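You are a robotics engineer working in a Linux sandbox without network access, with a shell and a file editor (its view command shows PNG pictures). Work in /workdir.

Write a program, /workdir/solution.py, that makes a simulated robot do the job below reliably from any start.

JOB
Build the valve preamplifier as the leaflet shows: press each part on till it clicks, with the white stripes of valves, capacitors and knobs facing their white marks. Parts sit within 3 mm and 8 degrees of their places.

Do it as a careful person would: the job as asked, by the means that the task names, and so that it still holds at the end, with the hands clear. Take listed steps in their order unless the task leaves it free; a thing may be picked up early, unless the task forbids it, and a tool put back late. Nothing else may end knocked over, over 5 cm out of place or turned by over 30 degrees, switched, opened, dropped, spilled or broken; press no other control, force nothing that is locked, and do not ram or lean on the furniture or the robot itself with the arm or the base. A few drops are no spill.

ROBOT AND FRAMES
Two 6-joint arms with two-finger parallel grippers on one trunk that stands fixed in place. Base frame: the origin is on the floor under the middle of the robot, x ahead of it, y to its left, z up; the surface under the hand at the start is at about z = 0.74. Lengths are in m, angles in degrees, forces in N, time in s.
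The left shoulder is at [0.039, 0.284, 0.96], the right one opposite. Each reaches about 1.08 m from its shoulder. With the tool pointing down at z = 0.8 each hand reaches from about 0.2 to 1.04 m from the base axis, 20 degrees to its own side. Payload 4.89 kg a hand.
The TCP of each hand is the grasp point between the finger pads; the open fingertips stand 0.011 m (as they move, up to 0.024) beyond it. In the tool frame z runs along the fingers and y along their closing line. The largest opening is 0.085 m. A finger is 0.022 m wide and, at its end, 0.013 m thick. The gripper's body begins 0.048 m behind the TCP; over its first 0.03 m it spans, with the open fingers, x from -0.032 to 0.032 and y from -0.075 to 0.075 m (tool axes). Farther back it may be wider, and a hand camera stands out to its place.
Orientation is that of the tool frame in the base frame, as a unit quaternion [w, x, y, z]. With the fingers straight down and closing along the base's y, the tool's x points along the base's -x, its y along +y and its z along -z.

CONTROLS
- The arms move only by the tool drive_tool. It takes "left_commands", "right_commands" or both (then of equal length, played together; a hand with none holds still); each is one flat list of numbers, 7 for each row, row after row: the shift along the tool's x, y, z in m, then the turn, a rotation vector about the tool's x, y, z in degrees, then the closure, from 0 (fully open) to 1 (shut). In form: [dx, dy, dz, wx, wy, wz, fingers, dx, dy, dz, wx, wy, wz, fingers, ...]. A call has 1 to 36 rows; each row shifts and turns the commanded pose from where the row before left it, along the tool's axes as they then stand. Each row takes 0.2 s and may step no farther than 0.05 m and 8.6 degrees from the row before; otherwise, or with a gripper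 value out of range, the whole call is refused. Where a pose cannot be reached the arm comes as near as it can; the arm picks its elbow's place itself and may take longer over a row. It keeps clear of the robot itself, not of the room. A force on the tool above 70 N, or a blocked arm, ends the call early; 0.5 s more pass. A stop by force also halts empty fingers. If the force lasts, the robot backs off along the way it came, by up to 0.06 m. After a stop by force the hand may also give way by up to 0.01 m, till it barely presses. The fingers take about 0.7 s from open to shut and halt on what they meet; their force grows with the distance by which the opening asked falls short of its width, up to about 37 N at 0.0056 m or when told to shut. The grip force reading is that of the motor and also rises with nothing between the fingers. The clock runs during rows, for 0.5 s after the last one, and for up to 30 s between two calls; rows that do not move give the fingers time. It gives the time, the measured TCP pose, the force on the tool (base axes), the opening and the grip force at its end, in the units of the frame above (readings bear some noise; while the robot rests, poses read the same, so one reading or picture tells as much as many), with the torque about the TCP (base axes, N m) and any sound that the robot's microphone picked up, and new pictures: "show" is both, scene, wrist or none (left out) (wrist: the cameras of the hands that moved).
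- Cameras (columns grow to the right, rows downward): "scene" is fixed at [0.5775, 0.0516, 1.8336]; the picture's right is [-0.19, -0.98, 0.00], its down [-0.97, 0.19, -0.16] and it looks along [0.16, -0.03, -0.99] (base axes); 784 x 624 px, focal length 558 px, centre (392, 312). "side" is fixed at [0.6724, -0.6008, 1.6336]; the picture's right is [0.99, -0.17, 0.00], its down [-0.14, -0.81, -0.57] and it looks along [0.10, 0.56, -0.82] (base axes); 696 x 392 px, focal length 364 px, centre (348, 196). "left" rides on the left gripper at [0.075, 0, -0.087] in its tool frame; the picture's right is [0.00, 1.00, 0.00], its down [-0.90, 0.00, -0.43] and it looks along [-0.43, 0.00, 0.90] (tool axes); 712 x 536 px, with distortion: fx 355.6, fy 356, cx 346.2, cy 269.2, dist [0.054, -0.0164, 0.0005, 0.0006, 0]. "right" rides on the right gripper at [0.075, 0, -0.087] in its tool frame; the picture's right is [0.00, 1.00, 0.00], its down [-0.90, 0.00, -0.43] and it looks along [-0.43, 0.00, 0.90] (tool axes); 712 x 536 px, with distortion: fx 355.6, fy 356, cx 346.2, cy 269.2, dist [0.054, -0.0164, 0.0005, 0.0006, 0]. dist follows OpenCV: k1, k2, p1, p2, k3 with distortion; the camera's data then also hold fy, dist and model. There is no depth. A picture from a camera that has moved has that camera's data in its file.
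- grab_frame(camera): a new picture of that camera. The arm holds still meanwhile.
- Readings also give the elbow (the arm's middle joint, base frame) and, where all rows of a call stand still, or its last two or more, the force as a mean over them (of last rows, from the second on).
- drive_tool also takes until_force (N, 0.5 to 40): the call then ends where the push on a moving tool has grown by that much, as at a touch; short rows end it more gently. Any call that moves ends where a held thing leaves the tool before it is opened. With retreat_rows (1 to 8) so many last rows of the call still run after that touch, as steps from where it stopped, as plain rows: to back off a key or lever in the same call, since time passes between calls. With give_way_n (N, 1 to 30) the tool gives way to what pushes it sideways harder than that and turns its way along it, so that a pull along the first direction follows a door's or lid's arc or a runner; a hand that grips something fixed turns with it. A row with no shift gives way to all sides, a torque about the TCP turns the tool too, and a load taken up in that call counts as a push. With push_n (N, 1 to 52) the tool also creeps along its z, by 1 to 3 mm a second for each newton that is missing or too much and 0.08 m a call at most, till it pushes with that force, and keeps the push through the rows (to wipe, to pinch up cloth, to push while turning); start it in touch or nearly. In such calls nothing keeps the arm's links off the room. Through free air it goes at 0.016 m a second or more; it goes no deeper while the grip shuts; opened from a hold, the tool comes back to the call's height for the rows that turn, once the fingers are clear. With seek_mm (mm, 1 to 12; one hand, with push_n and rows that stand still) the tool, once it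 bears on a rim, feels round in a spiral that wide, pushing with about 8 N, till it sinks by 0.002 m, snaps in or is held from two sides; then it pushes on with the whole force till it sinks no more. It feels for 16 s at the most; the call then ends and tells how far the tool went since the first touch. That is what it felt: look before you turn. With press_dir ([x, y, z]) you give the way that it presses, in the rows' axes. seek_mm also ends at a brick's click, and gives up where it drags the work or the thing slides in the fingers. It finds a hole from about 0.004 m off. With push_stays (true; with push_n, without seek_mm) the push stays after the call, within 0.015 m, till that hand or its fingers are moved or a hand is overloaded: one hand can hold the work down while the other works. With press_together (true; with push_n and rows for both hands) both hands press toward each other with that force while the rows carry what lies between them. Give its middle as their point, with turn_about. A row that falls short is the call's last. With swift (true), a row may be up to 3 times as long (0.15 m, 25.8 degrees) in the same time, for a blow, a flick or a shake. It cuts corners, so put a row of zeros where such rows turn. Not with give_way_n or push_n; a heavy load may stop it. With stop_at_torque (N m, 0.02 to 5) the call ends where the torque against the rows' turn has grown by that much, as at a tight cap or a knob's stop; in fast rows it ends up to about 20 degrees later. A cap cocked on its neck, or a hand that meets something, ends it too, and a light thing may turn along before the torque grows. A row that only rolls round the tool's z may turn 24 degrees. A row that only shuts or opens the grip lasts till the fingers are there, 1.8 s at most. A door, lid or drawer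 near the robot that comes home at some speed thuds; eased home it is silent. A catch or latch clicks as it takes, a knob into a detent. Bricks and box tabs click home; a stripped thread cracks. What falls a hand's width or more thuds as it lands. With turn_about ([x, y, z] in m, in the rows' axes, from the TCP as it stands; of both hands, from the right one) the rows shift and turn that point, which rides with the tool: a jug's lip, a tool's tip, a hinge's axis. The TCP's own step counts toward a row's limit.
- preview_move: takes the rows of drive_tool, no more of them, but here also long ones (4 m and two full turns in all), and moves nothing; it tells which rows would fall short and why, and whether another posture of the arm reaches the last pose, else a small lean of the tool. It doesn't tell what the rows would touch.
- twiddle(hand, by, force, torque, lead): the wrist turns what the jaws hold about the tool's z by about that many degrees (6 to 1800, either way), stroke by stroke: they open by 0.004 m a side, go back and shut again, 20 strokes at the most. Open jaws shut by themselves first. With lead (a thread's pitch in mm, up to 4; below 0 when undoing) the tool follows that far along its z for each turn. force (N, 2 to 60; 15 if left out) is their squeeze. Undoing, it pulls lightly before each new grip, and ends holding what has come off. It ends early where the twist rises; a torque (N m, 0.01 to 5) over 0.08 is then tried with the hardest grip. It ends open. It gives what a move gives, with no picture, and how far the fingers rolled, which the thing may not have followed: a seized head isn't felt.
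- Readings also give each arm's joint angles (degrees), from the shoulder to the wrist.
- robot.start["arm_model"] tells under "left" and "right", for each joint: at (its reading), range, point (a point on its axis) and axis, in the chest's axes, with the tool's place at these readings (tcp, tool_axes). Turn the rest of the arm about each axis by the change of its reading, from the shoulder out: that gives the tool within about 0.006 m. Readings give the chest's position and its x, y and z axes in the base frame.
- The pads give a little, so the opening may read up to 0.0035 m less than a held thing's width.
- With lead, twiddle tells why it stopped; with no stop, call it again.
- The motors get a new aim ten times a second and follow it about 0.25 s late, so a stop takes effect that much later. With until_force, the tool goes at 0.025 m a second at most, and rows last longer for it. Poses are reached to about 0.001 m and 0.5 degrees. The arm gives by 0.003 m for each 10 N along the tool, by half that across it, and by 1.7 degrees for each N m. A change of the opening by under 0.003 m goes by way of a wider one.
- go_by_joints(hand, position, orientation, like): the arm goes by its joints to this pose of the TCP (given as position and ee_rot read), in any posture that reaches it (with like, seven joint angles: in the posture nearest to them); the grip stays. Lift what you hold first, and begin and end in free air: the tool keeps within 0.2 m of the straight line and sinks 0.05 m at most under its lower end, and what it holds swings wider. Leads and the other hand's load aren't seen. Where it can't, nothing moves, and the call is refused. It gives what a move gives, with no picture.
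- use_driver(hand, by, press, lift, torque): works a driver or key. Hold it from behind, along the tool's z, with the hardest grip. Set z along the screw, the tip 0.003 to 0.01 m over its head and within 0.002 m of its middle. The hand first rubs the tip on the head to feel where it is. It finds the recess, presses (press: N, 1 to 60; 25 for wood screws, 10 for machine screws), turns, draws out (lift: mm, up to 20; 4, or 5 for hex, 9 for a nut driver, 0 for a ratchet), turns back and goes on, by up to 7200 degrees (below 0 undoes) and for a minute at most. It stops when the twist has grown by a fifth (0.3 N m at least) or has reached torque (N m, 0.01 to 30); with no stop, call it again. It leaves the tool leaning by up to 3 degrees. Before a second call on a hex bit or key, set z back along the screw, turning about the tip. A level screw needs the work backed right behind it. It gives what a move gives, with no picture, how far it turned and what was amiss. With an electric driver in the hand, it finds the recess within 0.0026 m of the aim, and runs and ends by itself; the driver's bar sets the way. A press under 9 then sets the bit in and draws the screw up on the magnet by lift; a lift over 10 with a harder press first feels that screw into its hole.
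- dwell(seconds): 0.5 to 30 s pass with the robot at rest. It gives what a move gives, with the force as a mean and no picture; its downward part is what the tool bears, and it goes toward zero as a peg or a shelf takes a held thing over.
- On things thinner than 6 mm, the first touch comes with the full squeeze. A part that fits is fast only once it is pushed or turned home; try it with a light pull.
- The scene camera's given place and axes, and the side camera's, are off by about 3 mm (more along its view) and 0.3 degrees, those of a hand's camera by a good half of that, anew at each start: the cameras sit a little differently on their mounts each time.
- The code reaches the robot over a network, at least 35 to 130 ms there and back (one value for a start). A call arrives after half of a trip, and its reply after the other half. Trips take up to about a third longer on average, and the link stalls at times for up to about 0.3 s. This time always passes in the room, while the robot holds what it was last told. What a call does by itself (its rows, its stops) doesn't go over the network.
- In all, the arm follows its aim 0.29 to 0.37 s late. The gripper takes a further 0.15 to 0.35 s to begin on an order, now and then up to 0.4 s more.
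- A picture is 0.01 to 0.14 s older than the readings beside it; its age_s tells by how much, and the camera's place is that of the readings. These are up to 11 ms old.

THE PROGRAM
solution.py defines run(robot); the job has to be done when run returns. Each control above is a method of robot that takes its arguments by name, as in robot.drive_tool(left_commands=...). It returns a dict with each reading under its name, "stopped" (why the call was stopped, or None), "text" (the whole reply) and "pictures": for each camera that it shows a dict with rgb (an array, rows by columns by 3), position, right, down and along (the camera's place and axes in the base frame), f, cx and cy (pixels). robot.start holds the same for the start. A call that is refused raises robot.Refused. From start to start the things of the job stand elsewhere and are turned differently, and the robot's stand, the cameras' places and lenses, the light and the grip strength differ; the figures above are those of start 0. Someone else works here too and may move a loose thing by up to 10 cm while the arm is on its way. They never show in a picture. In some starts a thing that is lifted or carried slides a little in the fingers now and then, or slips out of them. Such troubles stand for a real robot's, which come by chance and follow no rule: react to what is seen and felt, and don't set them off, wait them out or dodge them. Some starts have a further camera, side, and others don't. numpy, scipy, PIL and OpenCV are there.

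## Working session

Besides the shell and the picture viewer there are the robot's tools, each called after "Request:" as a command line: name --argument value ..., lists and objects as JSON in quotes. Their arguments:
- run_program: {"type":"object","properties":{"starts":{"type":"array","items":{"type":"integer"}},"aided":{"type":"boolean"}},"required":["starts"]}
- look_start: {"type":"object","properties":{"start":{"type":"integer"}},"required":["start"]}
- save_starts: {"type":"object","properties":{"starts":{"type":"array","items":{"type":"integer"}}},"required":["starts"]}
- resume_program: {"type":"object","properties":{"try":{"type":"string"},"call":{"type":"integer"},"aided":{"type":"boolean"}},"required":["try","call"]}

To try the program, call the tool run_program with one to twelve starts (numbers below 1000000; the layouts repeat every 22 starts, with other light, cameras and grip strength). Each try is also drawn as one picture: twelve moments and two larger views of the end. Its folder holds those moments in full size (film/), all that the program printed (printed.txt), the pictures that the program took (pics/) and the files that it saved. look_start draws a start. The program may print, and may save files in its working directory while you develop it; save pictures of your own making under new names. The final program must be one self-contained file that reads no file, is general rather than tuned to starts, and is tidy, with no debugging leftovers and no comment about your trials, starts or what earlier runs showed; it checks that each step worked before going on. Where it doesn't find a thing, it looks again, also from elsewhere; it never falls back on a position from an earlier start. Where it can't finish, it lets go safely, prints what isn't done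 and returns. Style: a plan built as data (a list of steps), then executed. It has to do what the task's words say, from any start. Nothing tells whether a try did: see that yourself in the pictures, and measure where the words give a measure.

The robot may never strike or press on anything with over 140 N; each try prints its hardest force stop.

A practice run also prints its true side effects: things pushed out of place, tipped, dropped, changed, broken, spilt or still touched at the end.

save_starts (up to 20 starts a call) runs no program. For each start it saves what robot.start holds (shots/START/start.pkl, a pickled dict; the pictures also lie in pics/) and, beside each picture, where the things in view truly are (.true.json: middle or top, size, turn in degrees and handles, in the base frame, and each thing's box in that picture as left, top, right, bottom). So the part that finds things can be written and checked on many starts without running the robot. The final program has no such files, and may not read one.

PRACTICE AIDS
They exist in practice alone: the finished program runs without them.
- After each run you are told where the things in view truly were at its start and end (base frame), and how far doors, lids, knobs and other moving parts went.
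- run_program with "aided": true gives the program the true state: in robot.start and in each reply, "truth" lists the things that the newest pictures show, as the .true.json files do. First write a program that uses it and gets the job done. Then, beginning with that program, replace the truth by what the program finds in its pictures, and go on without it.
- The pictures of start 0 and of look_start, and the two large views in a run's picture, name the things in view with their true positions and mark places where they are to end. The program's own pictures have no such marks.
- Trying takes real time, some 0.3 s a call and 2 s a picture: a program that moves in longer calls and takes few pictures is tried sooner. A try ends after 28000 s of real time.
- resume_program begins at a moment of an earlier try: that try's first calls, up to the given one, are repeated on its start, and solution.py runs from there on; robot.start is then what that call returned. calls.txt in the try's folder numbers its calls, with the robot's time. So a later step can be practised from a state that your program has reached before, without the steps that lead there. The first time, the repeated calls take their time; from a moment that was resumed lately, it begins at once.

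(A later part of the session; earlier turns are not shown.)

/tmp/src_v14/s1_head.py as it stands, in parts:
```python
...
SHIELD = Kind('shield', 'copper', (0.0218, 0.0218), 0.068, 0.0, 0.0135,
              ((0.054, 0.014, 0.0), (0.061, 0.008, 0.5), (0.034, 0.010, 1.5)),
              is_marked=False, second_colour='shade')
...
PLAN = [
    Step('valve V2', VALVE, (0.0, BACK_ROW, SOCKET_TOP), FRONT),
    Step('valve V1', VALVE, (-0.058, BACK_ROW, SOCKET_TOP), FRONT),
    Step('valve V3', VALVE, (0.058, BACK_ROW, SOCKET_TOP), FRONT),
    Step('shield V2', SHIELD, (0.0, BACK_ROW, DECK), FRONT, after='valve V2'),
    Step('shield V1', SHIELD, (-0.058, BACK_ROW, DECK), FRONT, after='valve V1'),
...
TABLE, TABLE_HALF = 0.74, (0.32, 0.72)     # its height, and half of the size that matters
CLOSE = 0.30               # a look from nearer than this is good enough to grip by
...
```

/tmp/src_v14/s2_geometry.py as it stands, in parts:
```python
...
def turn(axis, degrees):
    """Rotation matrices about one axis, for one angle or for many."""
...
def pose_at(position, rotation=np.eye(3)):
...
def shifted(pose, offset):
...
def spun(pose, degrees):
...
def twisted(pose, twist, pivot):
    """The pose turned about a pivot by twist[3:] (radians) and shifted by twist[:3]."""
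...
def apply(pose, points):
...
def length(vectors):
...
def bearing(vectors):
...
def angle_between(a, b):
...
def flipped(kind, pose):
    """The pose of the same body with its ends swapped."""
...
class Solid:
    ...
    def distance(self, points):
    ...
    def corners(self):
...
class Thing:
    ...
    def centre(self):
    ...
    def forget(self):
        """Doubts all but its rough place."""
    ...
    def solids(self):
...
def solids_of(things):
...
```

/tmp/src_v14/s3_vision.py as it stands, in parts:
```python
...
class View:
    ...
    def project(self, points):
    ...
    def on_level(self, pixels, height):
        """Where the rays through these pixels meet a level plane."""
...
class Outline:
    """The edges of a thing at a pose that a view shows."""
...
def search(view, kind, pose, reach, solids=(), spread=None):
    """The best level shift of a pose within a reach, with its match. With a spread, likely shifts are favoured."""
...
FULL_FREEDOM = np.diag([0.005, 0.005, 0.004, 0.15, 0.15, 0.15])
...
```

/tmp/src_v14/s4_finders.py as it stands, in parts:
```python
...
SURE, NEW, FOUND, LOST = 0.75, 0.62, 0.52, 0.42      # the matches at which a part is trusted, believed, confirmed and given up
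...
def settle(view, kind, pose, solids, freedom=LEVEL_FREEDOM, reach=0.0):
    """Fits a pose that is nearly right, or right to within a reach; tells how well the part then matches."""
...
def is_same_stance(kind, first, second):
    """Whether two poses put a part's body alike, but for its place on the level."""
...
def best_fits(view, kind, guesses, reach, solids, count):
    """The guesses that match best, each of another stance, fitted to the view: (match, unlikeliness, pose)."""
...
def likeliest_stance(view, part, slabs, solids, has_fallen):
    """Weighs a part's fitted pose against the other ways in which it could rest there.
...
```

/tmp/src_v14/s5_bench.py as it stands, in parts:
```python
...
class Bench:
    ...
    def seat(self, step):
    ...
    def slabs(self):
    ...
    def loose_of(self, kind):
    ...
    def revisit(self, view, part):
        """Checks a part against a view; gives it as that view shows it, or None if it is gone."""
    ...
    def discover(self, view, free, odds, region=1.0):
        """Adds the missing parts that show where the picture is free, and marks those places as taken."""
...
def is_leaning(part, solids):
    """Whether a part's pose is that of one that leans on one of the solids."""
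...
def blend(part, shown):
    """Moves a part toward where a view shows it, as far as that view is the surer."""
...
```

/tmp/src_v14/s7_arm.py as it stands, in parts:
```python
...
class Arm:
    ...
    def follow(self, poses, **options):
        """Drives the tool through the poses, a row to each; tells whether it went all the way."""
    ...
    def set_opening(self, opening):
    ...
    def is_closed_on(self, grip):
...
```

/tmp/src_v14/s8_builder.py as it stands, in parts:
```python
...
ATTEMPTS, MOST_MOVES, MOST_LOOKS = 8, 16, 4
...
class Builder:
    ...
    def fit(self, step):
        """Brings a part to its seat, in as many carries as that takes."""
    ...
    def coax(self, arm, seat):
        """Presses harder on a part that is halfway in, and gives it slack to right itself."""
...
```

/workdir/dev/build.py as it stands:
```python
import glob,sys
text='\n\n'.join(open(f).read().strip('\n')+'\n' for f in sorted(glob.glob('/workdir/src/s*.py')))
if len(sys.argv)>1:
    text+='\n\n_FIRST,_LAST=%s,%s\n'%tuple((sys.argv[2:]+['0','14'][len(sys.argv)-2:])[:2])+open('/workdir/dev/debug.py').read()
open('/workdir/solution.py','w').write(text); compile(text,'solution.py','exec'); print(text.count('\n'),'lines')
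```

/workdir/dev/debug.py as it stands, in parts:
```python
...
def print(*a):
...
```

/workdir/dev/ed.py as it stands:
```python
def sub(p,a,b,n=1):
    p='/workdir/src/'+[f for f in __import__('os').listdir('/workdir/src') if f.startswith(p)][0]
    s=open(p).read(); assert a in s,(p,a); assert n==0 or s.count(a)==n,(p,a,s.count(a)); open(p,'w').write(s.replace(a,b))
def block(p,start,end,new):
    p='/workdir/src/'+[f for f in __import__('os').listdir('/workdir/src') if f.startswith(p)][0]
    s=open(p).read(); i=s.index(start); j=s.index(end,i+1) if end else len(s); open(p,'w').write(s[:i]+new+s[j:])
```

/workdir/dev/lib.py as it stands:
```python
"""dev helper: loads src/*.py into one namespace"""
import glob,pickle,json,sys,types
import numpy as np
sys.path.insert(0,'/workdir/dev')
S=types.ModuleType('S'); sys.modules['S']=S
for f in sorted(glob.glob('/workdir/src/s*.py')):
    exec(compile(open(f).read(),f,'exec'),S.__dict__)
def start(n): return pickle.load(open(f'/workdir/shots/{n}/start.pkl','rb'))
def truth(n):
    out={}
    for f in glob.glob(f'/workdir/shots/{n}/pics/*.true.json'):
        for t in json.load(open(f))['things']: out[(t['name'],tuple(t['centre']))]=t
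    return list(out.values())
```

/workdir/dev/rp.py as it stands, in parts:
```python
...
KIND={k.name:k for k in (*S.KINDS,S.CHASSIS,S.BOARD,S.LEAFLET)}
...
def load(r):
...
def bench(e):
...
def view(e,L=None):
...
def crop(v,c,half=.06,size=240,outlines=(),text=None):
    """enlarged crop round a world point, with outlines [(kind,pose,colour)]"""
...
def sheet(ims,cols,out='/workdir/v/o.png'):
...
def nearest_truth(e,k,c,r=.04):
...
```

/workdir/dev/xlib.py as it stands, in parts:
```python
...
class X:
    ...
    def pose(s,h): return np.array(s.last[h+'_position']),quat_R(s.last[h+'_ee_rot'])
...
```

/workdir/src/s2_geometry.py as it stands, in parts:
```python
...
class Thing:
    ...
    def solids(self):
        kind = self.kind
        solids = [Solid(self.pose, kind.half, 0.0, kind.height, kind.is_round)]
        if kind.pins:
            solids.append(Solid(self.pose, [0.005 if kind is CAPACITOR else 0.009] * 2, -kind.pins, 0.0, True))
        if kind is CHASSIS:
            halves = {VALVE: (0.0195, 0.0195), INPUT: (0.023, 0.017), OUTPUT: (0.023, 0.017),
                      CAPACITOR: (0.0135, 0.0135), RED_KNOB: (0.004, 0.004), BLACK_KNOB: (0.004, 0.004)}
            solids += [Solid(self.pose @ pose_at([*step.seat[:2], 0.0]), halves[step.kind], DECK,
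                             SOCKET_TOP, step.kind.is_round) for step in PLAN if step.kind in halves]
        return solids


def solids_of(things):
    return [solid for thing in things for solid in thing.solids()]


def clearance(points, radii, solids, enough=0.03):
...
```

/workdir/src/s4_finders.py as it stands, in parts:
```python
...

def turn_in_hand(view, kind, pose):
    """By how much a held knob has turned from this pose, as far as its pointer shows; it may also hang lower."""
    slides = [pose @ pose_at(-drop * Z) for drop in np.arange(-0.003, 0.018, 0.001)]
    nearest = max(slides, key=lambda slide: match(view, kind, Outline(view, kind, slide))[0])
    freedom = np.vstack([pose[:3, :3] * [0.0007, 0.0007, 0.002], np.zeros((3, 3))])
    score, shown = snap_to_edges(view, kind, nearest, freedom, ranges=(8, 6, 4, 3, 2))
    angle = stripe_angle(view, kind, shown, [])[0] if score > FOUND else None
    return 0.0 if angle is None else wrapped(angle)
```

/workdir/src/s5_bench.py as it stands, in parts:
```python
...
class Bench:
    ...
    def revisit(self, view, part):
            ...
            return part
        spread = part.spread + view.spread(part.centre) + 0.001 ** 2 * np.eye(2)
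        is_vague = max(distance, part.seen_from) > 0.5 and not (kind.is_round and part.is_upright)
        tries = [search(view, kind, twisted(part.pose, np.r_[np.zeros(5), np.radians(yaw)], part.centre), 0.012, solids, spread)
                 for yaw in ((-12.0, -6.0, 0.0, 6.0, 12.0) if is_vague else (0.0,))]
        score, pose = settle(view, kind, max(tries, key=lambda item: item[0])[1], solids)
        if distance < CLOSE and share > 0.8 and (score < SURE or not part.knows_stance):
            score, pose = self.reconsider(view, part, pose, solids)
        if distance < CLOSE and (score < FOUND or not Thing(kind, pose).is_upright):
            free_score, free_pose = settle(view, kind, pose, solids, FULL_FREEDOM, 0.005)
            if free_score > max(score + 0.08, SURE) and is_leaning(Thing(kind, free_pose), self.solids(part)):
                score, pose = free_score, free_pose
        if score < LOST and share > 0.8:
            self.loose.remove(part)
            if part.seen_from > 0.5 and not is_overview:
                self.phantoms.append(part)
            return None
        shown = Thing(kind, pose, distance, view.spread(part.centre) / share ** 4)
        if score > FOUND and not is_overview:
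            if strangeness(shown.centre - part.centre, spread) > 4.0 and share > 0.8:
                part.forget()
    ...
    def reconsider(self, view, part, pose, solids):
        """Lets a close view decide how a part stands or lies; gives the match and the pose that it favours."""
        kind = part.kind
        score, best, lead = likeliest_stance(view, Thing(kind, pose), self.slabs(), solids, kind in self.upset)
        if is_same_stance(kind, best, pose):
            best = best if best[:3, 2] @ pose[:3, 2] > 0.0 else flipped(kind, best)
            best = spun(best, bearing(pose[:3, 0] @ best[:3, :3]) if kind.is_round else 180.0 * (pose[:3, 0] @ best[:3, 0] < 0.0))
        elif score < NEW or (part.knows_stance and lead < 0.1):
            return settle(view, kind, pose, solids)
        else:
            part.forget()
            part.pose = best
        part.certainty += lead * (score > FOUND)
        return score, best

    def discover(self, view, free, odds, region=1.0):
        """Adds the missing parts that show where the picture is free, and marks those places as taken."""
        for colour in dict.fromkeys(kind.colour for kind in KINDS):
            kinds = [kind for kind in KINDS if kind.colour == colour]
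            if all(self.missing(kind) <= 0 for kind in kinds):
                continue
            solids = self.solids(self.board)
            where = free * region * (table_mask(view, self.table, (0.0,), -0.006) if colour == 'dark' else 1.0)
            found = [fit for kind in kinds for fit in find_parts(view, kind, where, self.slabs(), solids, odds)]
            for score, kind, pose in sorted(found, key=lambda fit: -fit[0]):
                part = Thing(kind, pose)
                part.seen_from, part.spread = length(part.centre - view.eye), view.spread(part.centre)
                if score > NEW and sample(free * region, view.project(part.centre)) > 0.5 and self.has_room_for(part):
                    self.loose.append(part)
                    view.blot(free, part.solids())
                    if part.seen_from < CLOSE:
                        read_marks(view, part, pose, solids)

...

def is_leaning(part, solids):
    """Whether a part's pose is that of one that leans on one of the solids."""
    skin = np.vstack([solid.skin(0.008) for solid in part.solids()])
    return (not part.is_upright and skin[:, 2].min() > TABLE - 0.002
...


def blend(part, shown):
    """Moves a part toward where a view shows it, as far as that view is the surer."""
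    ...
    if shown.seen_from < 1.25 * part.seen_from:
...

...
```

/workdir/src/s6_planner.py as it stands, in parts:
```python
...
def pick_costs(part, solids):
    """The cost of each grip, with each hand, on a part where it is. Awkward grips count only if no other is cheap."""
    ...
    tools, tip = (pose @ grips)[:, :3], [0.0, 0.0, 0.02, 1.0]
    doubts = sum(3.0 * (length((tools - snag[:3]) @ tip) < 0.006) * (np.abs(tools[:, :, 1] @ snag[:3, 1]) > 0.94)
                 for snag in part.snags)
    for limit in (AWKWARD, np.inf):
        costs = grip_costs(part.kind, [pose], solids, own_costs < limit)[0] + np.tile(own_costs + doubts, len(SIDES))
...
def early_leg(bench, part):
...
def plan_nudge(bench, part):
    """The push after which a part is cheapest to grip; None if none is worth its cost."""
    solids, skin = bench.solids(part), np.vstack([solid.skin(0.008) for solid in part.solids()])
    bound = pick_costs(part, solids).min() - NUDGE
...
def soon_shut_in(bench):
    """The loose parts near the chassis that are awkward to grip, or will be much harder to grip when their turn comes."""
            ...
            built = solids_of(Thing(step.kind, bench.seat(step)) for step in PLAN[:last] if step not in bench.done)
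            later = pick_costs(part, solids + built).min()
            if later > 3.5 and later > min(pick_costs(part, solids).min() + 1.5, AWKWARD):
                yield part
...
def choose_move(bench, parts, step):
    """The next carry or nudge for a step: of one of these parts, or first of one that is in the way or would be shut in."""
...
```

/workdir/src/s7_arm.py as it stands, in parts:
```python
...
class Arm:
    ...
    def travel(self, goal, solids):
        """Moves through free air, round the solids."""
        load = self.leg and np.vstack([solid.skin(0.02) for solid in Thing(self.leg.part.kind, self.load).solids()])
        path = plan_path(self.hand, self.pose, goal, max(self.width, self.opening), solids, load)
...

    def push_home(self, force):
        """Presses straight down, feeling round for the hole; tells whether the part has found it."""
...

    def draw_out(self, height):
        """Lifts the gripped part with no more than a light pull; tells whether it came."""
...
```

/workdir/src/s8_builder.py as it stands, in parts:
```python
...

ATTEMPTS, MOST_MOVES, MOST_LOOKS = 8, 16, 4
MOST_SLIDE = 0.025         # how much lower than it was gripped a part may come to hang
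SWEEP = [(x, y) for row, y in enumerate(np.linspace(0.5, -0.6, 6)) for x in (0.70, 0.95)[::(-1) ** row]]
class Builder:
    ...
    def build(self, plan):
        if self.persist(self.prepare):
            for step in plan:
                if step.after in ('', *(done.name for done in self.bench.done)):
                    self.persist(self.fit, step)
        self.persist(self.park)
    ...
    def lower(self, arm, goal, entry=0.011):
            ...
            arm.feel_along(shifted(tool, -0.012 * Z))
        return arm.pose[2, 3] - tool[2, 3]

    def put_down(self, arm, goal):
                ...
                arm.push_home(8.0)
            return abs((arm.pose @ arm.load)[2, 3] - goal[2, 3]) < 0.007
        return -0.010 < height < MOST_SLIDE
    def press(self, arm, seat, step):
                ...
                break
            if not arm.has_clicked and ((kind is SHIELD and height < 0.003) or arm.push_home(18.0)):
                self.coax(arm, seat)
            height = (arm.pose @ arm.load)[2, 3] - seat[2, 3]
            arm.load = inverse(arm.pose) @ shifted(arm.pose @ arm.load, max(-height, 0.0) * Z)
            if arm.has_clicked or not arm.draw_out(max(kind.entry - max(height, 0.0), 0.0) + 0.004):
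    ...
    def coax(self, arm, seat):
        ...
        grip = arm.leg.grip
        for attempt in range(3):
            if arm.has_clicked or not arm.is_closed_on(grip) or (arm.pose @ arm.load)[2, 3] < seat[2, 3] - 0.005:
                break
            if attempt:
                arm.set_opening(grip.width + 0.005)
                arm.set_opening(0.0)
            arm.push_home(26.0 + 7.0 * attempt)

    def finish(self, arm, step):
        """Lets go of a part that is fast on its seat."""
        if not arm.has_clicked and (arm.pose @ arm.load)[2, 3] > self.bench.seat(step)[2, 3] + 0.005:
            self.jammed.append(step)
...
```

```bash
cd /workdir; grep -n " cost " runs/016_start138/log.txt | head -8 | cut -c1-140; dev/dv <<'E'
from rp import *
L=load((16,138)); k=KIND['yellow transformer']
ns=[n for n in L if L[n]['by'][1]=='approach'][:8]
for n in ns[:7]:
    b=bench(L[n]); p=b.loose_of(k)[0]
    b.ground.is_bare[:]=True
    sol=b.solids(*b.loose); built=S.solids_of(S.Thing(s.kind,b.seat(s)) for s in S.PLAN[:7] if s not in b.done)
    print(n,p.pose[:3,3].round(4),S.bearing(p.pose[:3,0]).round(1),'now',S.pick_costs(p,sol).min().round(1),'later',S.pick_costs(p,sol+built).min().round(1),'shut',[q.kind.name for q in S.soon_shut_in(b)])
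    if n==ns[0]:
        l=S.early_leg(b,p); print('early',l and (l.cost,l.goal[:3,3]),'nudge',S.plan_nudge(b,p))
E
```

```text
5: 43   118 valve V2: valve[0.996, 0.004, 0.786] left tilt 30 h 49 w 30 to [0.803, 0.445, 0.751] cost 4.7
7: 60   164 valve V2: valve[0.803, 0.446, 0.786] left tilt 30 h 49 w 30 seat cost 0.6
13: 80   239 valve V1: valve[0.841, 0.352, 0.786] left tilt 15 h 50 w 30 seat cost 0.5
17: 96   275 valve V3: valve[0.768, 0.343, 0.786] right tilt 45 h 48 w 30 seat cost 0.9
22:113   317 shield V2: shield[0.713, -0.107, 0.774] right tilt 15 h 62 w 44 seat cost 0.3
26:128   350 shield V1: shield[0.769, -0.24, 0.774] left tilt 30 h 61 w 44 seat cost 0.3
31:143   392 shield V3: shield[0.874, -0.401, 0.774] right tilt 15 h 62 w 44 seat cost 0.2
36:160   429 transformer INPUT: green transformer[0.939, 0.38, 0.78] left tilt 30 h 44 w 37 seat cost 0.6
46 [ 1.0007 -0.1321  0.751 ] 80.7 now 0.3 later 3.2 shut ['valve']
early (np.float64(3.490727888036048), array([ 0.8025, -0.495 ,  0.751 ])) nudge None
62 [ 1.0006 -0.1321  0.751 ] 80.2 now 0.3 later 3.2 shut []
82 [ 1.0005 -0.1321  0.751 ] 80.2 now 0.3 later 3.1 shut []
99 [ 1.0005 -0.1321  0.751 ] 80.2 now 0.3 later 3.2 shut []
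115 [ 1.0006 -0.1323  0.751 ] 83.8 now 3.3 later 3.3 shut []
131 [ 1.0012 -0.1327  0.751 ] 83.8 now inf later inf shut ['yellow transformer']
146 [ 1.0011 -0.1326  0.751 ] 83.8 now inf later inf shut ['yellow transformer']
```

```bash
cd /workdir; dev/dv <<'E'
from rp import *
import glob
for f in sorted(glob.glob('/workdir/runs/01[56]*/log.pkl'))[:22]:
    L=pickle.load(open(f,'rb')); e=[e for e in L if e['by'][1]=='approach'][0]; b=bench(e); sol=b.solids(*b.loose); out=[]
    for p in b.loose:
        if b.chassis.solids()[0].distance(p.centre)<.16:
            last=max(i for i,s in enumerate(S.PLAN) if s.kind is p.kind)
            built=S.solids_of(S.Thing(s.kind,b.seat(s)) for s in S.PLAN[:last])
            c=S.pick_costs(p,sol+built); later=c.min()
            if later>1.4:
                now=S.pick_costs(p,sol).min()
                w=max(S.pick_costs(S.Thing(p.kind,S.twisted(p.pose,np.r_[dx,0,0,0,0,np.radians(y)],p.centre)),sol+built).min() for dx,y in ((-.002,4),(-.002,-4),(.002,4),(.002,-4)))
                out.append('%s %.1f>%.1f(%.1f;%d)'%(p.kind.name[:7],now,later,w,(c<later+3).sum()))
    print(f.split('start')[1][:3],*out)
E
```

```text
132
133 capacit 3.1>3.1(3.5;31) black k 0.6>inf(inf;0)
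134 capacit 3.0>3.0(3.3;74) capacit 8.2>8.2(8.4;181)
135 capacit 2.8>2.8(2.8;78) green t 0.3>inf(inf;0)
136 capacit 4.1>4.1(4.2;20) red kno 0.6>inf(inf;0) valve 0.5>2.5(inf;2)
137 capacit 2.8>2.8(2.8;117)
138 capacit 2.8>2.8(2.8;77) capacit 2.8>2.8(2.8;63) yellow  0.3>3.2(inf;2) valve 1.0>inf(inf;0)
139 green t 0.5>1.5(2.2;7)
140
141 capacit 2.8>2.8(2.8;81)
142 capacit 4.5>4.5(5.0;22)
143 capacit 2.8>2.8(2.8;12)
138 capacit 2.8>2.8(2.8;77) capacit 2.8>2.8(2.8;78) yellow  0.3>3.2(inf;2) valve 1.1>inf(inf;0)
139 green t 0.5>1.5(inf;7)
144 capacit 2.8>2.8(2.8;81)
145 capacit 15.6>inf(inf;0)
146 capacit 5.0>5.0(8.4;2) capacit 2.9>2.9(3.0;74) yellow  0.4>inf(inf;0)
147
148 capacit 2.8>2.8(2.8;84) capacit 8.4>inf(inf;0) red kno 2.1>inf(inf;0)
149
150 yellow  0.2>inf(inf;0) red kno 0.6>inf(inf;0) valve 1.1>inf(inf;0)
151 capacit 10.2>inf(inf;0)
```

```bash
cd /workdir; cat > dev/t_lean.py <<'E'
from rp import *
import itertools,sys
from lib import S
Z,Y,X=S.Z,S.Y,S.X
def leaning_poses(kind):
    slants = list(itertools.product((-65.0, -40.0, -18.0, 18.0, 40.0, 65.0), (0.0,) if kind.is_round else (0.0, 90.0)))
    slants += [(0.0, roll) for roll in (30.0, 60.0, 120.0, 150.0) if not kind.is_round]
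    for (pitch, roll), yaw in itertools.product(slants, np.arange(0.0, 360.0 if kind is S.VALVE else 180.0, 15.0)):
        rotation = S.turn(Z, yaw) @ S.turn(Y, 90.0 + pitch) @ S.turn(Z, roll)
        yield S.pose_at(np.abs(rotation[2]) @ [*kind.half, kind.height / 2] * Z - rotation[:, 2] * kind.height / 2, rotation)
def lean_fits(view,part,solids,props):
    kind=part.kind; pixel=view.project(part.centre); G=[]
    for pose in leaning_poses(kind):
        m=S.apply(pose,kind.height/2*Z); G.append(S.shifted(pose,view.on_level(pixel,S.TABLE+m[2])-m))
    tries=sorted((S.search(view,kind,p,.012,solids) for p in G),key=lambda t:-t[0])
    fits=[S.settle(view,kind,p,solids,S.FULL_FREEDOM,.005) for s,p in tries[:4]]
    return sorted([(s,p,S.is_leaning(S.Thing(kind,p),props)) for s,p in fits],key=lambda t:-t[0])
if __name__=='__main__':
  ims=[]
  for r,kn,lo,hi in (((16,153),'yellow transformer',156,280),((16,149),'capacitor',0,275),((16,147),'yellow transformer',226,235)):
    L=load(r); k=KIND[kn]
    for n,e in L.items():
        if lo<n<hi and e['camera']!='scene':
            b=bench(e); v=view(e,L)
            for p in b.loose_of(k):
                if S.length(p.centre-v.eye)>.3 or (kn=='capacitor' and p.centre[0]<.9) or S.Outline(v,k,p.pose,b.solids(p,b.board)).share<.8: continue
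                sol=b.solids(p,b.board); t=nearest_truth(e,k,p.centre,.06); t0=time.time()
                s0,p0,lead=S.likeliest_stance(v,p,b.slabs(),sol,True); t1=time.time()
                F=lean_fits(v,p,sol,b.solids(p)); s,q,ok=F[0]
                print(r[1],n,'level %.2f lean %.2f'%(s0,s),ok,(1000*(S.apply(q,(k.height-k.pins)/2*Z)-t['centre'])).round(),'tilt %.0f/%d roll %.0f'%(S.angle_between(q[:3,2],Z),t['tilt'],np.degrees(np.arctan2(abs(q[2,1]),abs(q[2,0])))),'t %.2f %.2f'%(t1-t0,time.time()-t1))
                if n%4==1 or r[1]!=153: ims.append(crop(v,p.centre,.06,280,[(k,p0,(0,255,0)),(k,q,(255,0,255))],str(n)))
  sheet(ims[:20],5)
E
dev/dv t_lean.py
```

```text
153 161 level 0.77 lean 0.98 False [-1. -1. -7.] tilt 90/90 roll 33 t 1.27 2.73
153 163 level 0.67 lean 0.89 False [-0. -6. -5.] tilt 90/90 roll 28 t 0.96 2.80
153 165 level 0.78 lean 0.98 False [ 0. -1. -3.] tilt 90/90 roll 32 t 0.71 2.52
153 172 level 0.54 lean 0.74 False [-0.  1. -1.] tilt 94/90 roll 31 t 2.23 3.32
153 175 level 0.78 lean 0.96 False [-2. -1. -3.] tilt 90/90 roll 28 t 1.04 3.09
153 177 level 0.79 lean 0.99 True [-0. -2. -1.] tilt 91/90 roll 29 t 1.00 2.57
153 179 level 0.79 lean 0.97 False [-2. -2. -3.] tilt 91/90 roll 27 t 0.67 2.48
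153 186 level 0.66 lean 0.90 False [-1. -6. -5.] tilt 90/90 roll 27 t 0.82 2.25
153 188 level 0.82 lean 0.98 True [-2. -1. -2.] tilt 91/90 roll 28 t 0.76 2.24
153 190 level 0.75 lean 0.92 False [-3. -4. -4.] tilt 90/90 roll 29 t 1.36 2.31
153 192 level 0.75 lean 0.98 False [-1. -1. -3.] tilt 90/90 roll 32 t 1.20 2.42
153 194 level 0.55 lean 0.73 False [-1.  0. -1.] tilt 93/90 roll 31 t 2.17 2.20
153 196 level 0.82 lean 0.97 False [-2. -0. -4.] tilt 90/90 roll 33 t 0.73 2.33
153 198 level 0.90 lean 0.97 True [ 0. -1. -2.] tilt 91/90 roll 30 t 0.76 2.26
153 200 level 0.76 lean 0.97 False [-2. -1. -3.] tilt 90/90 roll 28 t 0.74 2.64
153 207 level 0.75 lean 0.91 False [-3. -4. -4.] tilt 90/90 roll 29 t 0.90 2.37
153 209 level 0.80 lean 0.98 True [-2. -1. -2.] tilt 91/90 roll 28 t 1.29 2.88
153 211 level 0.58 lean 0.77 False [ 0.  1. -1.] tilt 94/90 roll 30 t 1.61 2.53
153 213 level 0.78 lean 0.97 True [-1. -1. -1.] tilt 91/90 roll 31 t 1.09 2.36
153 215 level 0.56 lean 0.73 False [-1. -0. -1.] tilt 94/90 roll 31 t 2.47 2.25
153 217 level 0.78 lean 0.99 True [-0. -1. -1.] tilt 90/90 roll 29 t 1.24 2.90
153 219 level 0.65 lean 0.90 False [-0. -5. -5.] tilt 89/90 roll 27 t 0.86 2.48
153 221 level 0.86 lean 0.96 False [-1. -0. -4.] tilt 89/90 roll 32 t 0.83 2.36
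153 228 level 0.54 lean 0.75 False [-0.  1. -0.] tilt 94/90 roll 30 t 2.48 2.56
153 231 level 0.75 lean 0.97 False [-1. -1. -3.] tilt 90/90 roll 32 t 0.87 3.11
153 233 level 0.78 lean 0.99 True [-1. -1. -1.] tilt 91/90 roll 29 t 1.09 2.32
153 235 level 0.61 lean 0.78 False [-0.  1. -2.] tilt 94/90 roll 31 t 1.39 2.63
153 242 level 0.65 lean 0.90 False [-1. -5. -5.] tilt 89/90 roll 27 t 0.84 2.43
153 244 level 0.72 lean 0.96 False [-8. 14. 11.] tilt 52/90 roll 1 t 0.96 2.33
153 246 level 0.65 lean 0.90 False [-1. -5. -5.] tilt 89/90 roll 27 t 1.33 2.93
153 248 level 0.75 lean 0.94 True [-1. -1. -0.] tilt 91/90 roll 28 t 1.37 2.27
153 250 level 0.67 lean 0.90 False [-1. -6. -5.] tilt 90/90 roll 27 t 1.28 2.71
153 252 level 0.81 lean 0.98 False [-3.  0. -8.] tilt 89/90 roll 33 t 0.89 2.44
153 254 level 0.83 lean 0.92 False [ 1.  2. -9.] tilt 87/90 roll 29 t 1.69 2.20
153 256 level 0.85 lean 0.95 True [-1. -1. -1.] tilt 90/90 roll 30 t 0.94 2.49
153 259 level 0.87 lean 0.94 True [-1. -1. -1.] tilt 89/90 roll 30 t 0.87 2.64
153 261 level 0.76 lean 0.92 False [-3. -4. -4.] tilt 90/90 roll 29 t 0.79 2.58
153 271 level 0.63 lean 0.97 True [ 0. -4. -0.] tilt 92/90 roll 26 t 0.93 2.22
153 273 level 0.78 lean 0.97 False [-1. -1. -3.] tilt 90/90 roll 26 t 0.69 2.39
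153 275 level 0.78 lean 0.95 True [-0. -2.  0.] tilt 91/90 roll 28 t 1.38 2.75
153 277 level 0.80 lean 0.91 False [-2. -4. -3.] tilt 89/90 roll 27 t 1.22 2.78
153 279 level 0.77 lean 0.98 False [-0. -2. -1.] tilt 91/90 roll 30 t 0.65 2.92
149 24 level 0.92 lean 0.97 False [  3. -10.   2.] tilt 113/67 roll 1 t 0.64 0.89
149 26 level 0.92 lean 0.94 False [ 1. -9.  2.] tilt 112/67 roll 1 t 0.59 0.79
149 28 level 0.93 lean 0.98 False [  3. -12.   1.] tilt 109/67 roll 1 t 0.46 0.81
149 30 level 0.91 lean 1.00 False [ 6. -7.  1.] tilt 109/67 roll 4 t 0.49 0.97
149 32 level 0.91 lean 0.97 False [  3. -10.   2.] tilt 113/67 roll 1 t 0.46 0.82
149 34 level 0.91 lean 0.94 False [ 1. -9.  2.] tilt 112/67 roll 1 t 0.71 1.19
149 36 level 0.94 lean 0.97 False [  2. -11.   2.] tilt 113/67 roll 1 t 0.45 0.90
149 38 level 0.91 lean 1.00 False [ 6. -7.  1.] tilt 109/67 roll 4 t 0.42 0.87
149 40 level 0.61 lean 0.81 True [ 1. -8.  5.] tilt 115/67 roll 1 t 0.50 0.81
149 75 level 0.90 lean 0.92 False [ 2. -9.  1.] tilt 111/67 roll 1 t 0.51 1.23
149 77 level 0.95 lean 0.94 False [-0.  2.  1.] tilt 23/67 roll 10 t 0.59 0.88
149 79 level 0.94 lean 0.97 False [  6. -11.   2.] tilt 113/67 roll 1 t 0.33 0.74
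149 81 level 0.93 lean 0.76 False [  1. -13.  -0.] tilt 21/67 roll 0 t 0.48 0.98
149 83 level 0.93 lean 0.98 False [  3. -12.   1.] tilt 109/67 roll 1 t 0.43 0.76
149 85 level 0.91 lean 1.00 True [ 6. -7.  1.] tilt 109/67 roll 4 t 0.50 0.74
149 87 level 0.94 lean 0.97 False [  2. -11.   2.] tilt 113/67 roll 1 t 0.42 1.01
149 89 level 0.92 lean 1.00 False [ 6. -7.  1.] tilt 109/67 roll 4 t 0.43 0.83
149 107 level 0.92 lean 0.98 False [  4. -12.   0.] tilt 109/67 roll 1 t 0.45 0.88
149 109 level 0.93 lean 0.95 False [ 1. -9.  2.] tilt 112/67 roll 1 t 0.63 0.84
149 111 level 0.93 lean 0.97 False [  2. -11.   2.] tilt 113/67 roll 1 t 0.53 1.20
149 113 level 0.93 lean 0.99 True [ 6. -8.  2.] tilt 109/67 roll 0 t 0.67 1.18
149 115 level 0.79 lean 0.88 False [-3.  1.  6.] tilt 149/67 roll 10 t 0.62 1.29
149 267 level 0.92 lean 0.92 False [ 1. -8.  1.] tilt 111/67 roll 1 t 0.55 1.45
149 269 level 0.69 lean 0.84 False [-1.  3.  9.] tilt 153/67 roll 4 t 0.74 1.43
147 228 level 0.67 lean 0.63 True [ 2.  1. -8.] tilt 98/90 roll 87 t 2.10 4.06
147 230 level 1.00 lean 0.95 True [ 0. -1. -3.] tilt 112/90 roll 89 t 1.34 3.74
147 232 level 0.94 lean 0.92 True [ 0. -1.  4.] tilt 119/90 roll 89 t 1.31 4.24
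```

View /workdir/v/o.png

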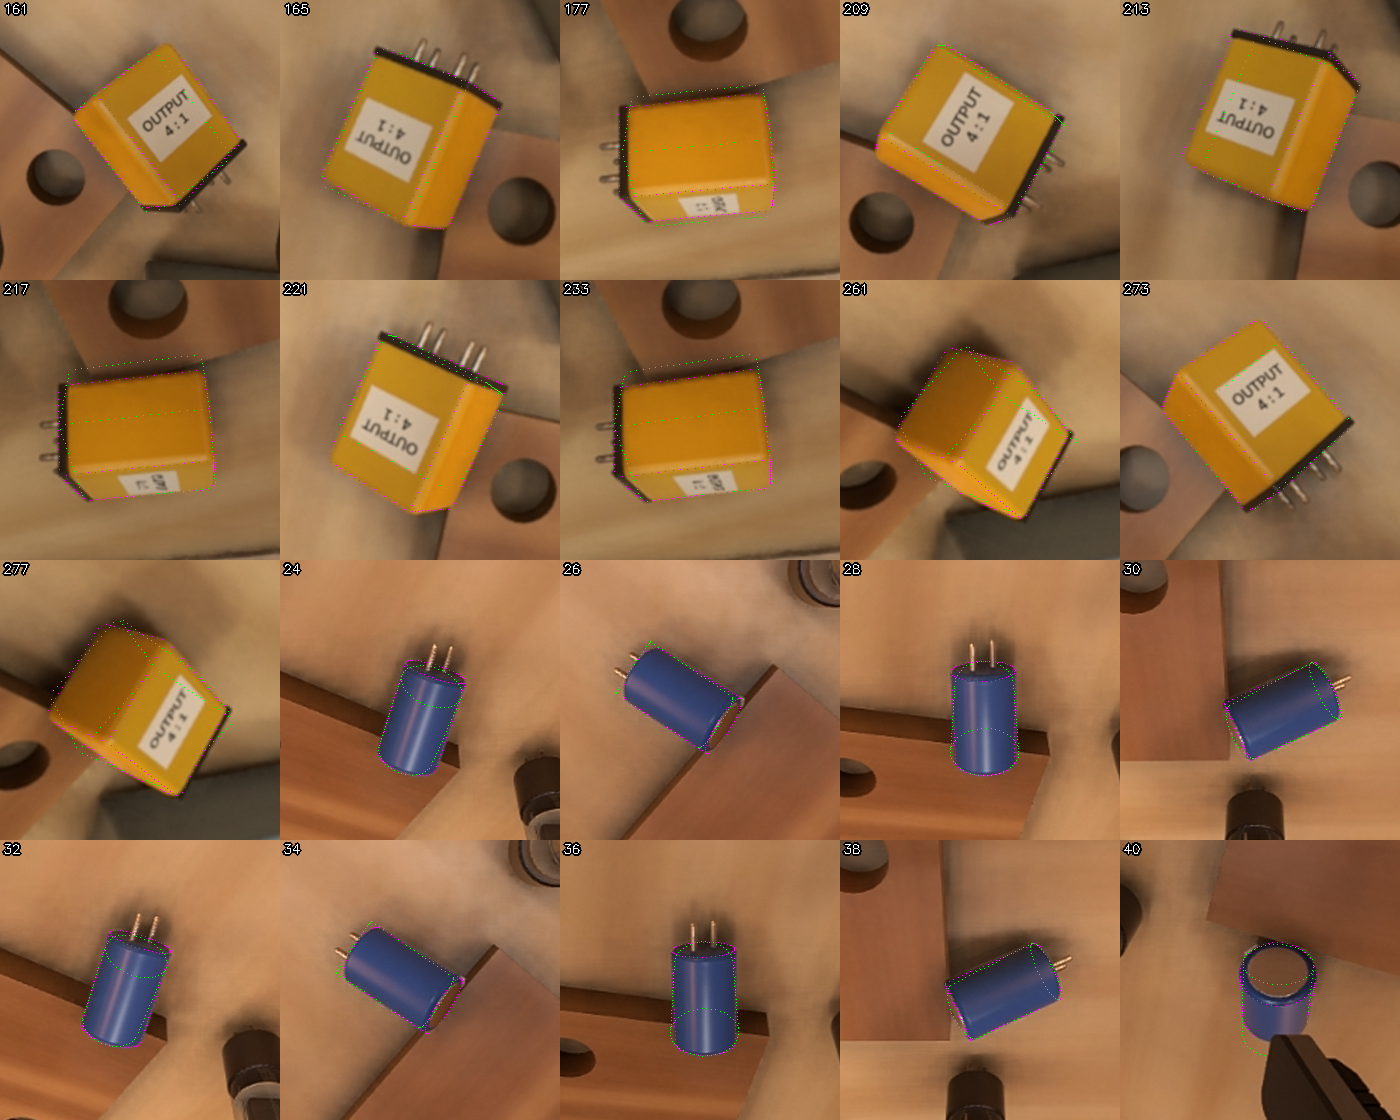

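```bash
cd /workdir; dev/dv <<'E'
from ed import *
# ---- leaning boxes
sub('s4','''def turn_in_hand(view''','''def propped_poses(kind):
    """The ways in which a box may lie with an end or a long edge propped up, with its middle at the origin."""
    slants = [(0.0, roll) for roll in (30.0, 60.0, 120.0, 150.0)] + list(itertools.product((-18.0, 18.0), (0.0, 90.0)))
    return [pose_at(np.zeros(3), turn(Z, yaw) @ turn(Y, 90.0 + pitch) @ turn(Z, roll)) @ pose_at(-kind.height / 2 * Z)
            for (pitch, roll), yaw in itertools.product(slants, np.arange(0.0, 180.0, 15.0))]


def grounded(view, kind, pose, level):
    """The pose moved along the line of sight till the box's lowest corner lies on a level."""
    part = Thing(kind, pose)
    rise = level - part.solids()[0].corners()[:, 2].min()
    return shifted(pose, view.on_level(view.project(part.centre), part.centre[2] + rise) - part.centre)


def leaning_fit(view, part, solids, props):
    """The best match of a part that leans on one of the props, about where it seems to be, and that pose."""
    kind, lowest = part.kind, part.skin()[:, 2].min()
    fits = [settle(view, kind, part.pose, solids, FULL_FREEDOM, 0.005)]
    if not kind.is_round and min(prop.distance(part.centre) for prop in props) < kind.height:
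        guesses = [(grounded(view, kind, shifted(pose, part.centre), lowest), 0.0) for pose in propped_poses(kind)]
        fits += [settle(view, kind, pose, solids, FULL_FREEDOM) for *_, pose in best_fits(view, kind, guesses, 0.012, solids, 3)]
        fits = [(score, grounded(view, kind, pose, lowest)) for score, pose in fits]
    fits = [fit for fit in fits if is_leaning(Thing(kind, fit[1]), props)]
    return max(fits, key=lambda fit: fit[0], default=(0.0, part.pose))


def is_leaning(part, props):
    skin = part.skin()
    return (not part.is_upright and skin[:, 2].min() > TABLE - 0.002
            and min(prop.distance(skin).min() for prop in props) < 0.003)


def turn_in_hand(view''')
block('s5','def is_leaning(','def blend(','''def restance(part, pose, old):
    """A newly fitted pose, named like the old one if it is the same stance; if not, the part is doubted afresh."""
    kind = part.kind
    if not is_same_stance(kind, pose, old):
        part.forget()
        part.pose = pose
        return pose
    pose = pose if pose[:3, 2] @ old[:3, 2] > 0.0 else flipped(kind, pose)
    return spun(pose, bearing(old[:3, 0] @ pose[:3, :3]) if kind.is_round else 180.0 * (old[:3, 0] @ pose[:3, 0] < 0.0))


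''')
block('s5',"        if distance < CLOSE and (score < FOUND or not Thing","        if score < LOST and share",'''        if distance < CLOSE and (score < (FOUND if kind.is_round else 0.88) or not Thing(kind, pose).is_upright):
            lean_score, lean_pose = leaning_fit(view, Thing(kind, pose), solids, self.solids(part))
            if lean_score > max(score + 0.08, SURE) and (share > 0.8 or is_same_stance(kind, lean_pose, pose)):
                score, pose = lean_score, restance(part, lean_pose, pose)
''')
block('s5',"        if is_same_stance(kind, best, pose):","    def discover(",'''        if not is_same_stance(kind, best, pose) and (score < NEW or (part.knows_stance and lead < 0.1)):
            return settle(view, kind, pose, solids)
        best = restance(part, best, pose)
        part.certainty += lead * (score > FOUND)
        return score, best

''')
sub('s2','''        return solids


def solids_of''','''        return solids

    def skin(self, spacing=0.008):
        return np.vstack([solid.skin(spacing) for solid in self.solids()])


def solids_of''')
sub('s6',"solids, skin = bench.solids(part), np.vstack([solid.skin(0.008) for solid in part.solids()])","solids, skin = bench.solids(part), part.skin()")
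sub('s7',"np.vstack([solid.skin(0.02) for solid in Thing(self.leg.part.kind, self.load).solids()])","Thing(self.leg.part.kind, self.load).skin(0.02)")
# ---- snags weigh more each time
sub('s6',"""    doubts = sum(3.0 * (length((tools - snag[:3]) @ tip) < 0.006) * (np.abs(tools[:, :, 1] @ snag[:3, 1]) > 0.94)
                 for snag in part.snags)
""","""    doubts = 4.0 * sum((length((tools - snag[:3]) @ tip) < 0.006) * (np.abs(tools[:, :, 1] @ snag[:3, 1]) > 0.94)
                       for snag in part.snags) ** 2
""")
# ---- shut in, allowing for the error of a look
sub('s6',"""            later = pick_costs(part, solids + built).min()
""","""            near_misses = [twisted(part.pose, np.array([ahead, 0.0, 0.0, 0.0, 0.0, yaw]), part.centre)
                           for ahead, yaw in itertools.product((-0.002, 0.002), (-0.06, 0.06))]
            later = max(pick_costs(replace(part, pose=pose), solids + built).min() for pose in near_misses)
""")
# ---- pressing
sub('s7','''    def draw_out(self''','''    def bear_down(self, force):
        """Presses straight down on a part that has found its hole."""
        self.follow([self.pose] * 10, push_n=force, press_dir=(-self.pose[2, :3]).tolist())

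    def draw_out(self''')
sub('s8',"""            if not arm.has_clicked and ((kind is SHIELD and height < 0.003) or arm.push_home(18.0)):
                self.coax(arm, seat)
            height = (arm.pose @ arm.load)[2, 3] - seat[2, 3]
""","""            has_sunk = arm.has_clicked or (kind is SHIELD and height < 0.003) or arm.push_home(18.0)
            if has_sunk or arm.height_over(seat) < min(height, kind.entry) - 0.003 or height < kind.entry - 0.004:
                self.coax(arm, seat)
            height = arm.height_over(seat)
""")
sub('s8',"""        for attempt in range(3):
            if arm.has_clicked or not arm.is_closed_on(grip) or (arm.pose @ arm.load)[2, 3] < seat[2, 3] - 0.005:
                break
            if attempt:
                arm.set_opening(grip.width + 0.005)
                arm.set_opening(0.0)
            arm.push_home(26.0 + 7.0 * attempt)
""","""        for attempt, (push, force) in enumerate([(arm.bear_down, 26.0), (arm.push_home, 30.0), (arm.bear_down, 38.0)]):
            if arm.has_clicked or not arm.is_closed_on(grip) or arm.height_over(seat) < -0.005:
                break
            if attempt:
                arm.set_opening(grip.width + 0.005)
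                arm.set_opening(0.0)
            push(force)
""")
sub('s8',"(arm.pose @ arm.load)[2, 3] > self.bench.seat(step)[2, 3] + 0.005","arm.height_over(self.bench.seat(step)) > 0.005")
sub('s8',"abs((arm.pose @ arm.load)[2, 3] - goal[2, 3]) < 0.007","abs(arm.height_over(goal)) < 0.007")
sub('s8',"        return arm.pose[2, 3] - tool[2, 3]\n","        return arm.height_over(goal)\n")
sub('s7','''    def push_home(self''','''    def height_over(self, place):
        """How far above a place the held part is, unless it has slid in the fingers."""
        return (self.pose @ self.load)[2, 3] - place[2, 3]

    def push_home(self''')
sub('s8',"ATTEMPTS, MOST_MOVES, MOST_LOOKS = 8, 16, 4\nMOST_SLIDE = 0.025 ","ATTEMPTS, MOST_MOVES, MOST_LOOKS = 12, 16, 4\nMOST_SLIDE = 0.032 ")
sub('s8',"""            for step in plan:
                if step.after in ('', *(done.name for done in self.bench.done)):
""","""            for step in plan * 2:          # a step that cannot be done in its turn gets a second chance at the end
                if step not in self.bench.done and step.after in ('', *(done.name for done in self.bench.done)):
""")
E
python3 dev/build.py debug; cat > dev/t_seq.py <<'E'
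"""replays the looks at one part with the present code, carrying its state along"""
from rp import *
import sys
def seq(r,kn,lo,hi,near=None,verbose=True):
    L=load(r); k=KIND[kn]; part=None
    for n,e in L.items():
        if lo<=n<hi and e['camera']!='scene':
            b=bench(e); v=view(e,L); ps=[p for p in b.loose_of(k) if near is None or S.length(p.centre[:2]-near)<.05]
            if not ps: continue
            part=part or ps[0]; b.loose[b.loose.index(ps[0])]=part
            if S.length(part.centre-v.eye)>.3: continue
            t0=time.time(); sh=b.revisit(v,part); t=nearest_truth(e,k,part.centre,.06); q=part.pose
            print(r[1],n,bool(sh),t and (1000*(S.apply(q,(k.height-k.pins)/2*S.Z)-t['centre'])).round(),'tilt %.0f/%d roll %.0f'%(S.angle_between(q[:3,2],S.Z),t['tilt'] if t else -1,np.degrees(np.arctan2(abs(q[2,1]),abs(q[2,0])))),'cert %.2f'%part.certainty,part.is_known,'t %.1f'%(time.time()-t0))
            last=b
    return last,part
if __name__=='__main__':
    b,p=seq((16,153),'yellow transformer',160,202)
    b.ground.is_bare[:]=True
    t0=time.time(); m=S.choose_move(b,[p],S.PLAN[7]); print(type(m).__name__,getattr(m,'cost',None),getattr(m,'way',None),time.time()-t0)
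    if isinstance(m,S.Leg): print(m.grip.width,m.grip.is_awkward,(p.pose@m.grip.tool).round(2),m.goal.round(2))
    seq((16,149),'capacitor',20,45,np.array([.96,.32]))
E
dev/dv t_seq.py
```

```text
2436 lines
153 161 True [-1. -1. -0.] tilt 91/90 roll 27 cert 0.00 False t 3.8
153 163 True [-1. -1. -0.] tilt 91/90 roll 27 cert 0.25 True t 3.0
153 165 True [-1. -1. -0.] tilt 91/90 roll 27 cert 0.25 True t 1.5
153 172 True [-1. -1. -0.] tilt 91/90 roll 27 cert 0.46 True t 4.6
153 175 True [-1. -1. -0.] tilt 91/90 roll 27 cert 0.46 True t 1.6
153 177 True [-1. -2. -0.] tilt 91/90 roll 27 cert 0.46 True t 1.8
153 179 True [-1. -2. -0.] tilt 91/90 roll 27 cert 0.46 True t 1.6
153 186 True [-2. -2. -0.] tilt 91/90 roll 27 cert 0.46 True t 2.3
153 188 True [-2. -1. -0.] tilt 91/90 roll 27 cert 0.46 True t 1.9
153 190 True [-2. -1. -0.] tilt 91/90 roll 27 cert 0.46 True t 2.0
153 192 True [-1. -1. -0.] tilt 91/90 roll 27 cert 0.46 True t 1.7
153 194 True [-1. -1. -0.] tilt 91/90 roll 27 cert 0.65 True t 4.3
153 196 True [-2. -1. -0.] tilt 91/90 roll 27 cert 0.65 True t 1.6
153 198 True [-2. -1. -0.] tilt 91/90 roll 27 cert 0.65 True t 1.7
153 200 True [-2. -1. -0.] tilt 91/90 roll 27 cert 0.65 True t 1.8
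Leg 21.340100563705644 None 9.319073915481567
0.058 True [[-0.88  0.33  0.34  0.96]
 [ 0.28  0.94 -0.2   0.17]
 [-0.39 -0.08 -0.92  0.79]
 [ 0.    0.    0.    1.  ]] [[ 0.   -1.    0.    0.86]
 [ 0.    0.    1.    0.35]
 [-1.    0.    0.    0.76]
 [ 0.    0.    0.    1.  ]]
149 20 True [ 1. -6. -5.] tilt 90/67 roll 0 cert 0.00 False t 0.0
149 24 True [ 3. -5. -5.] tilt 90/67 roll 0 cert 0.27 False t 0.5
149 26 True [-2.  5. -5.] tilt 90/67 roll 0 cert 0.00 False t 0.2
149 28 True [ 1. -6. -5.] tilt 90/67 roll 0 cert 0.00 False t 0.6
149 30 True [ 4.  3. -5.] tilt 90/67 roll 0 cert 0.00 False t 0.6
149 32 True [ 3. -5. -5.] tilt 90/67 roll 0 cert 0.00 False t 0.4
149 34 True [-2.  4. -5.] tilt 90/67 roll 0 cert 0.00 False t 0.4
149 36 True [ 1. -6. -5.] tilt 90/67 roll 0 cert 0.00 False t 0.5
149 38 True [ 4.  3. -5.] tilt 90/67 roll 0 cert 0.00 False t 0.5
149 40 True [-2. 11. -5.] tilt 90/67 roll 0 cert 0.00 False t 0.9
149 42 True [-2. 11. -5.] tilt 90/67 roll 0 cert 0.00 False t 0.0
149 44 True [-2. 11. -5.] tilt 90/67 roll 0 cert 0.00 False t 0.0
```

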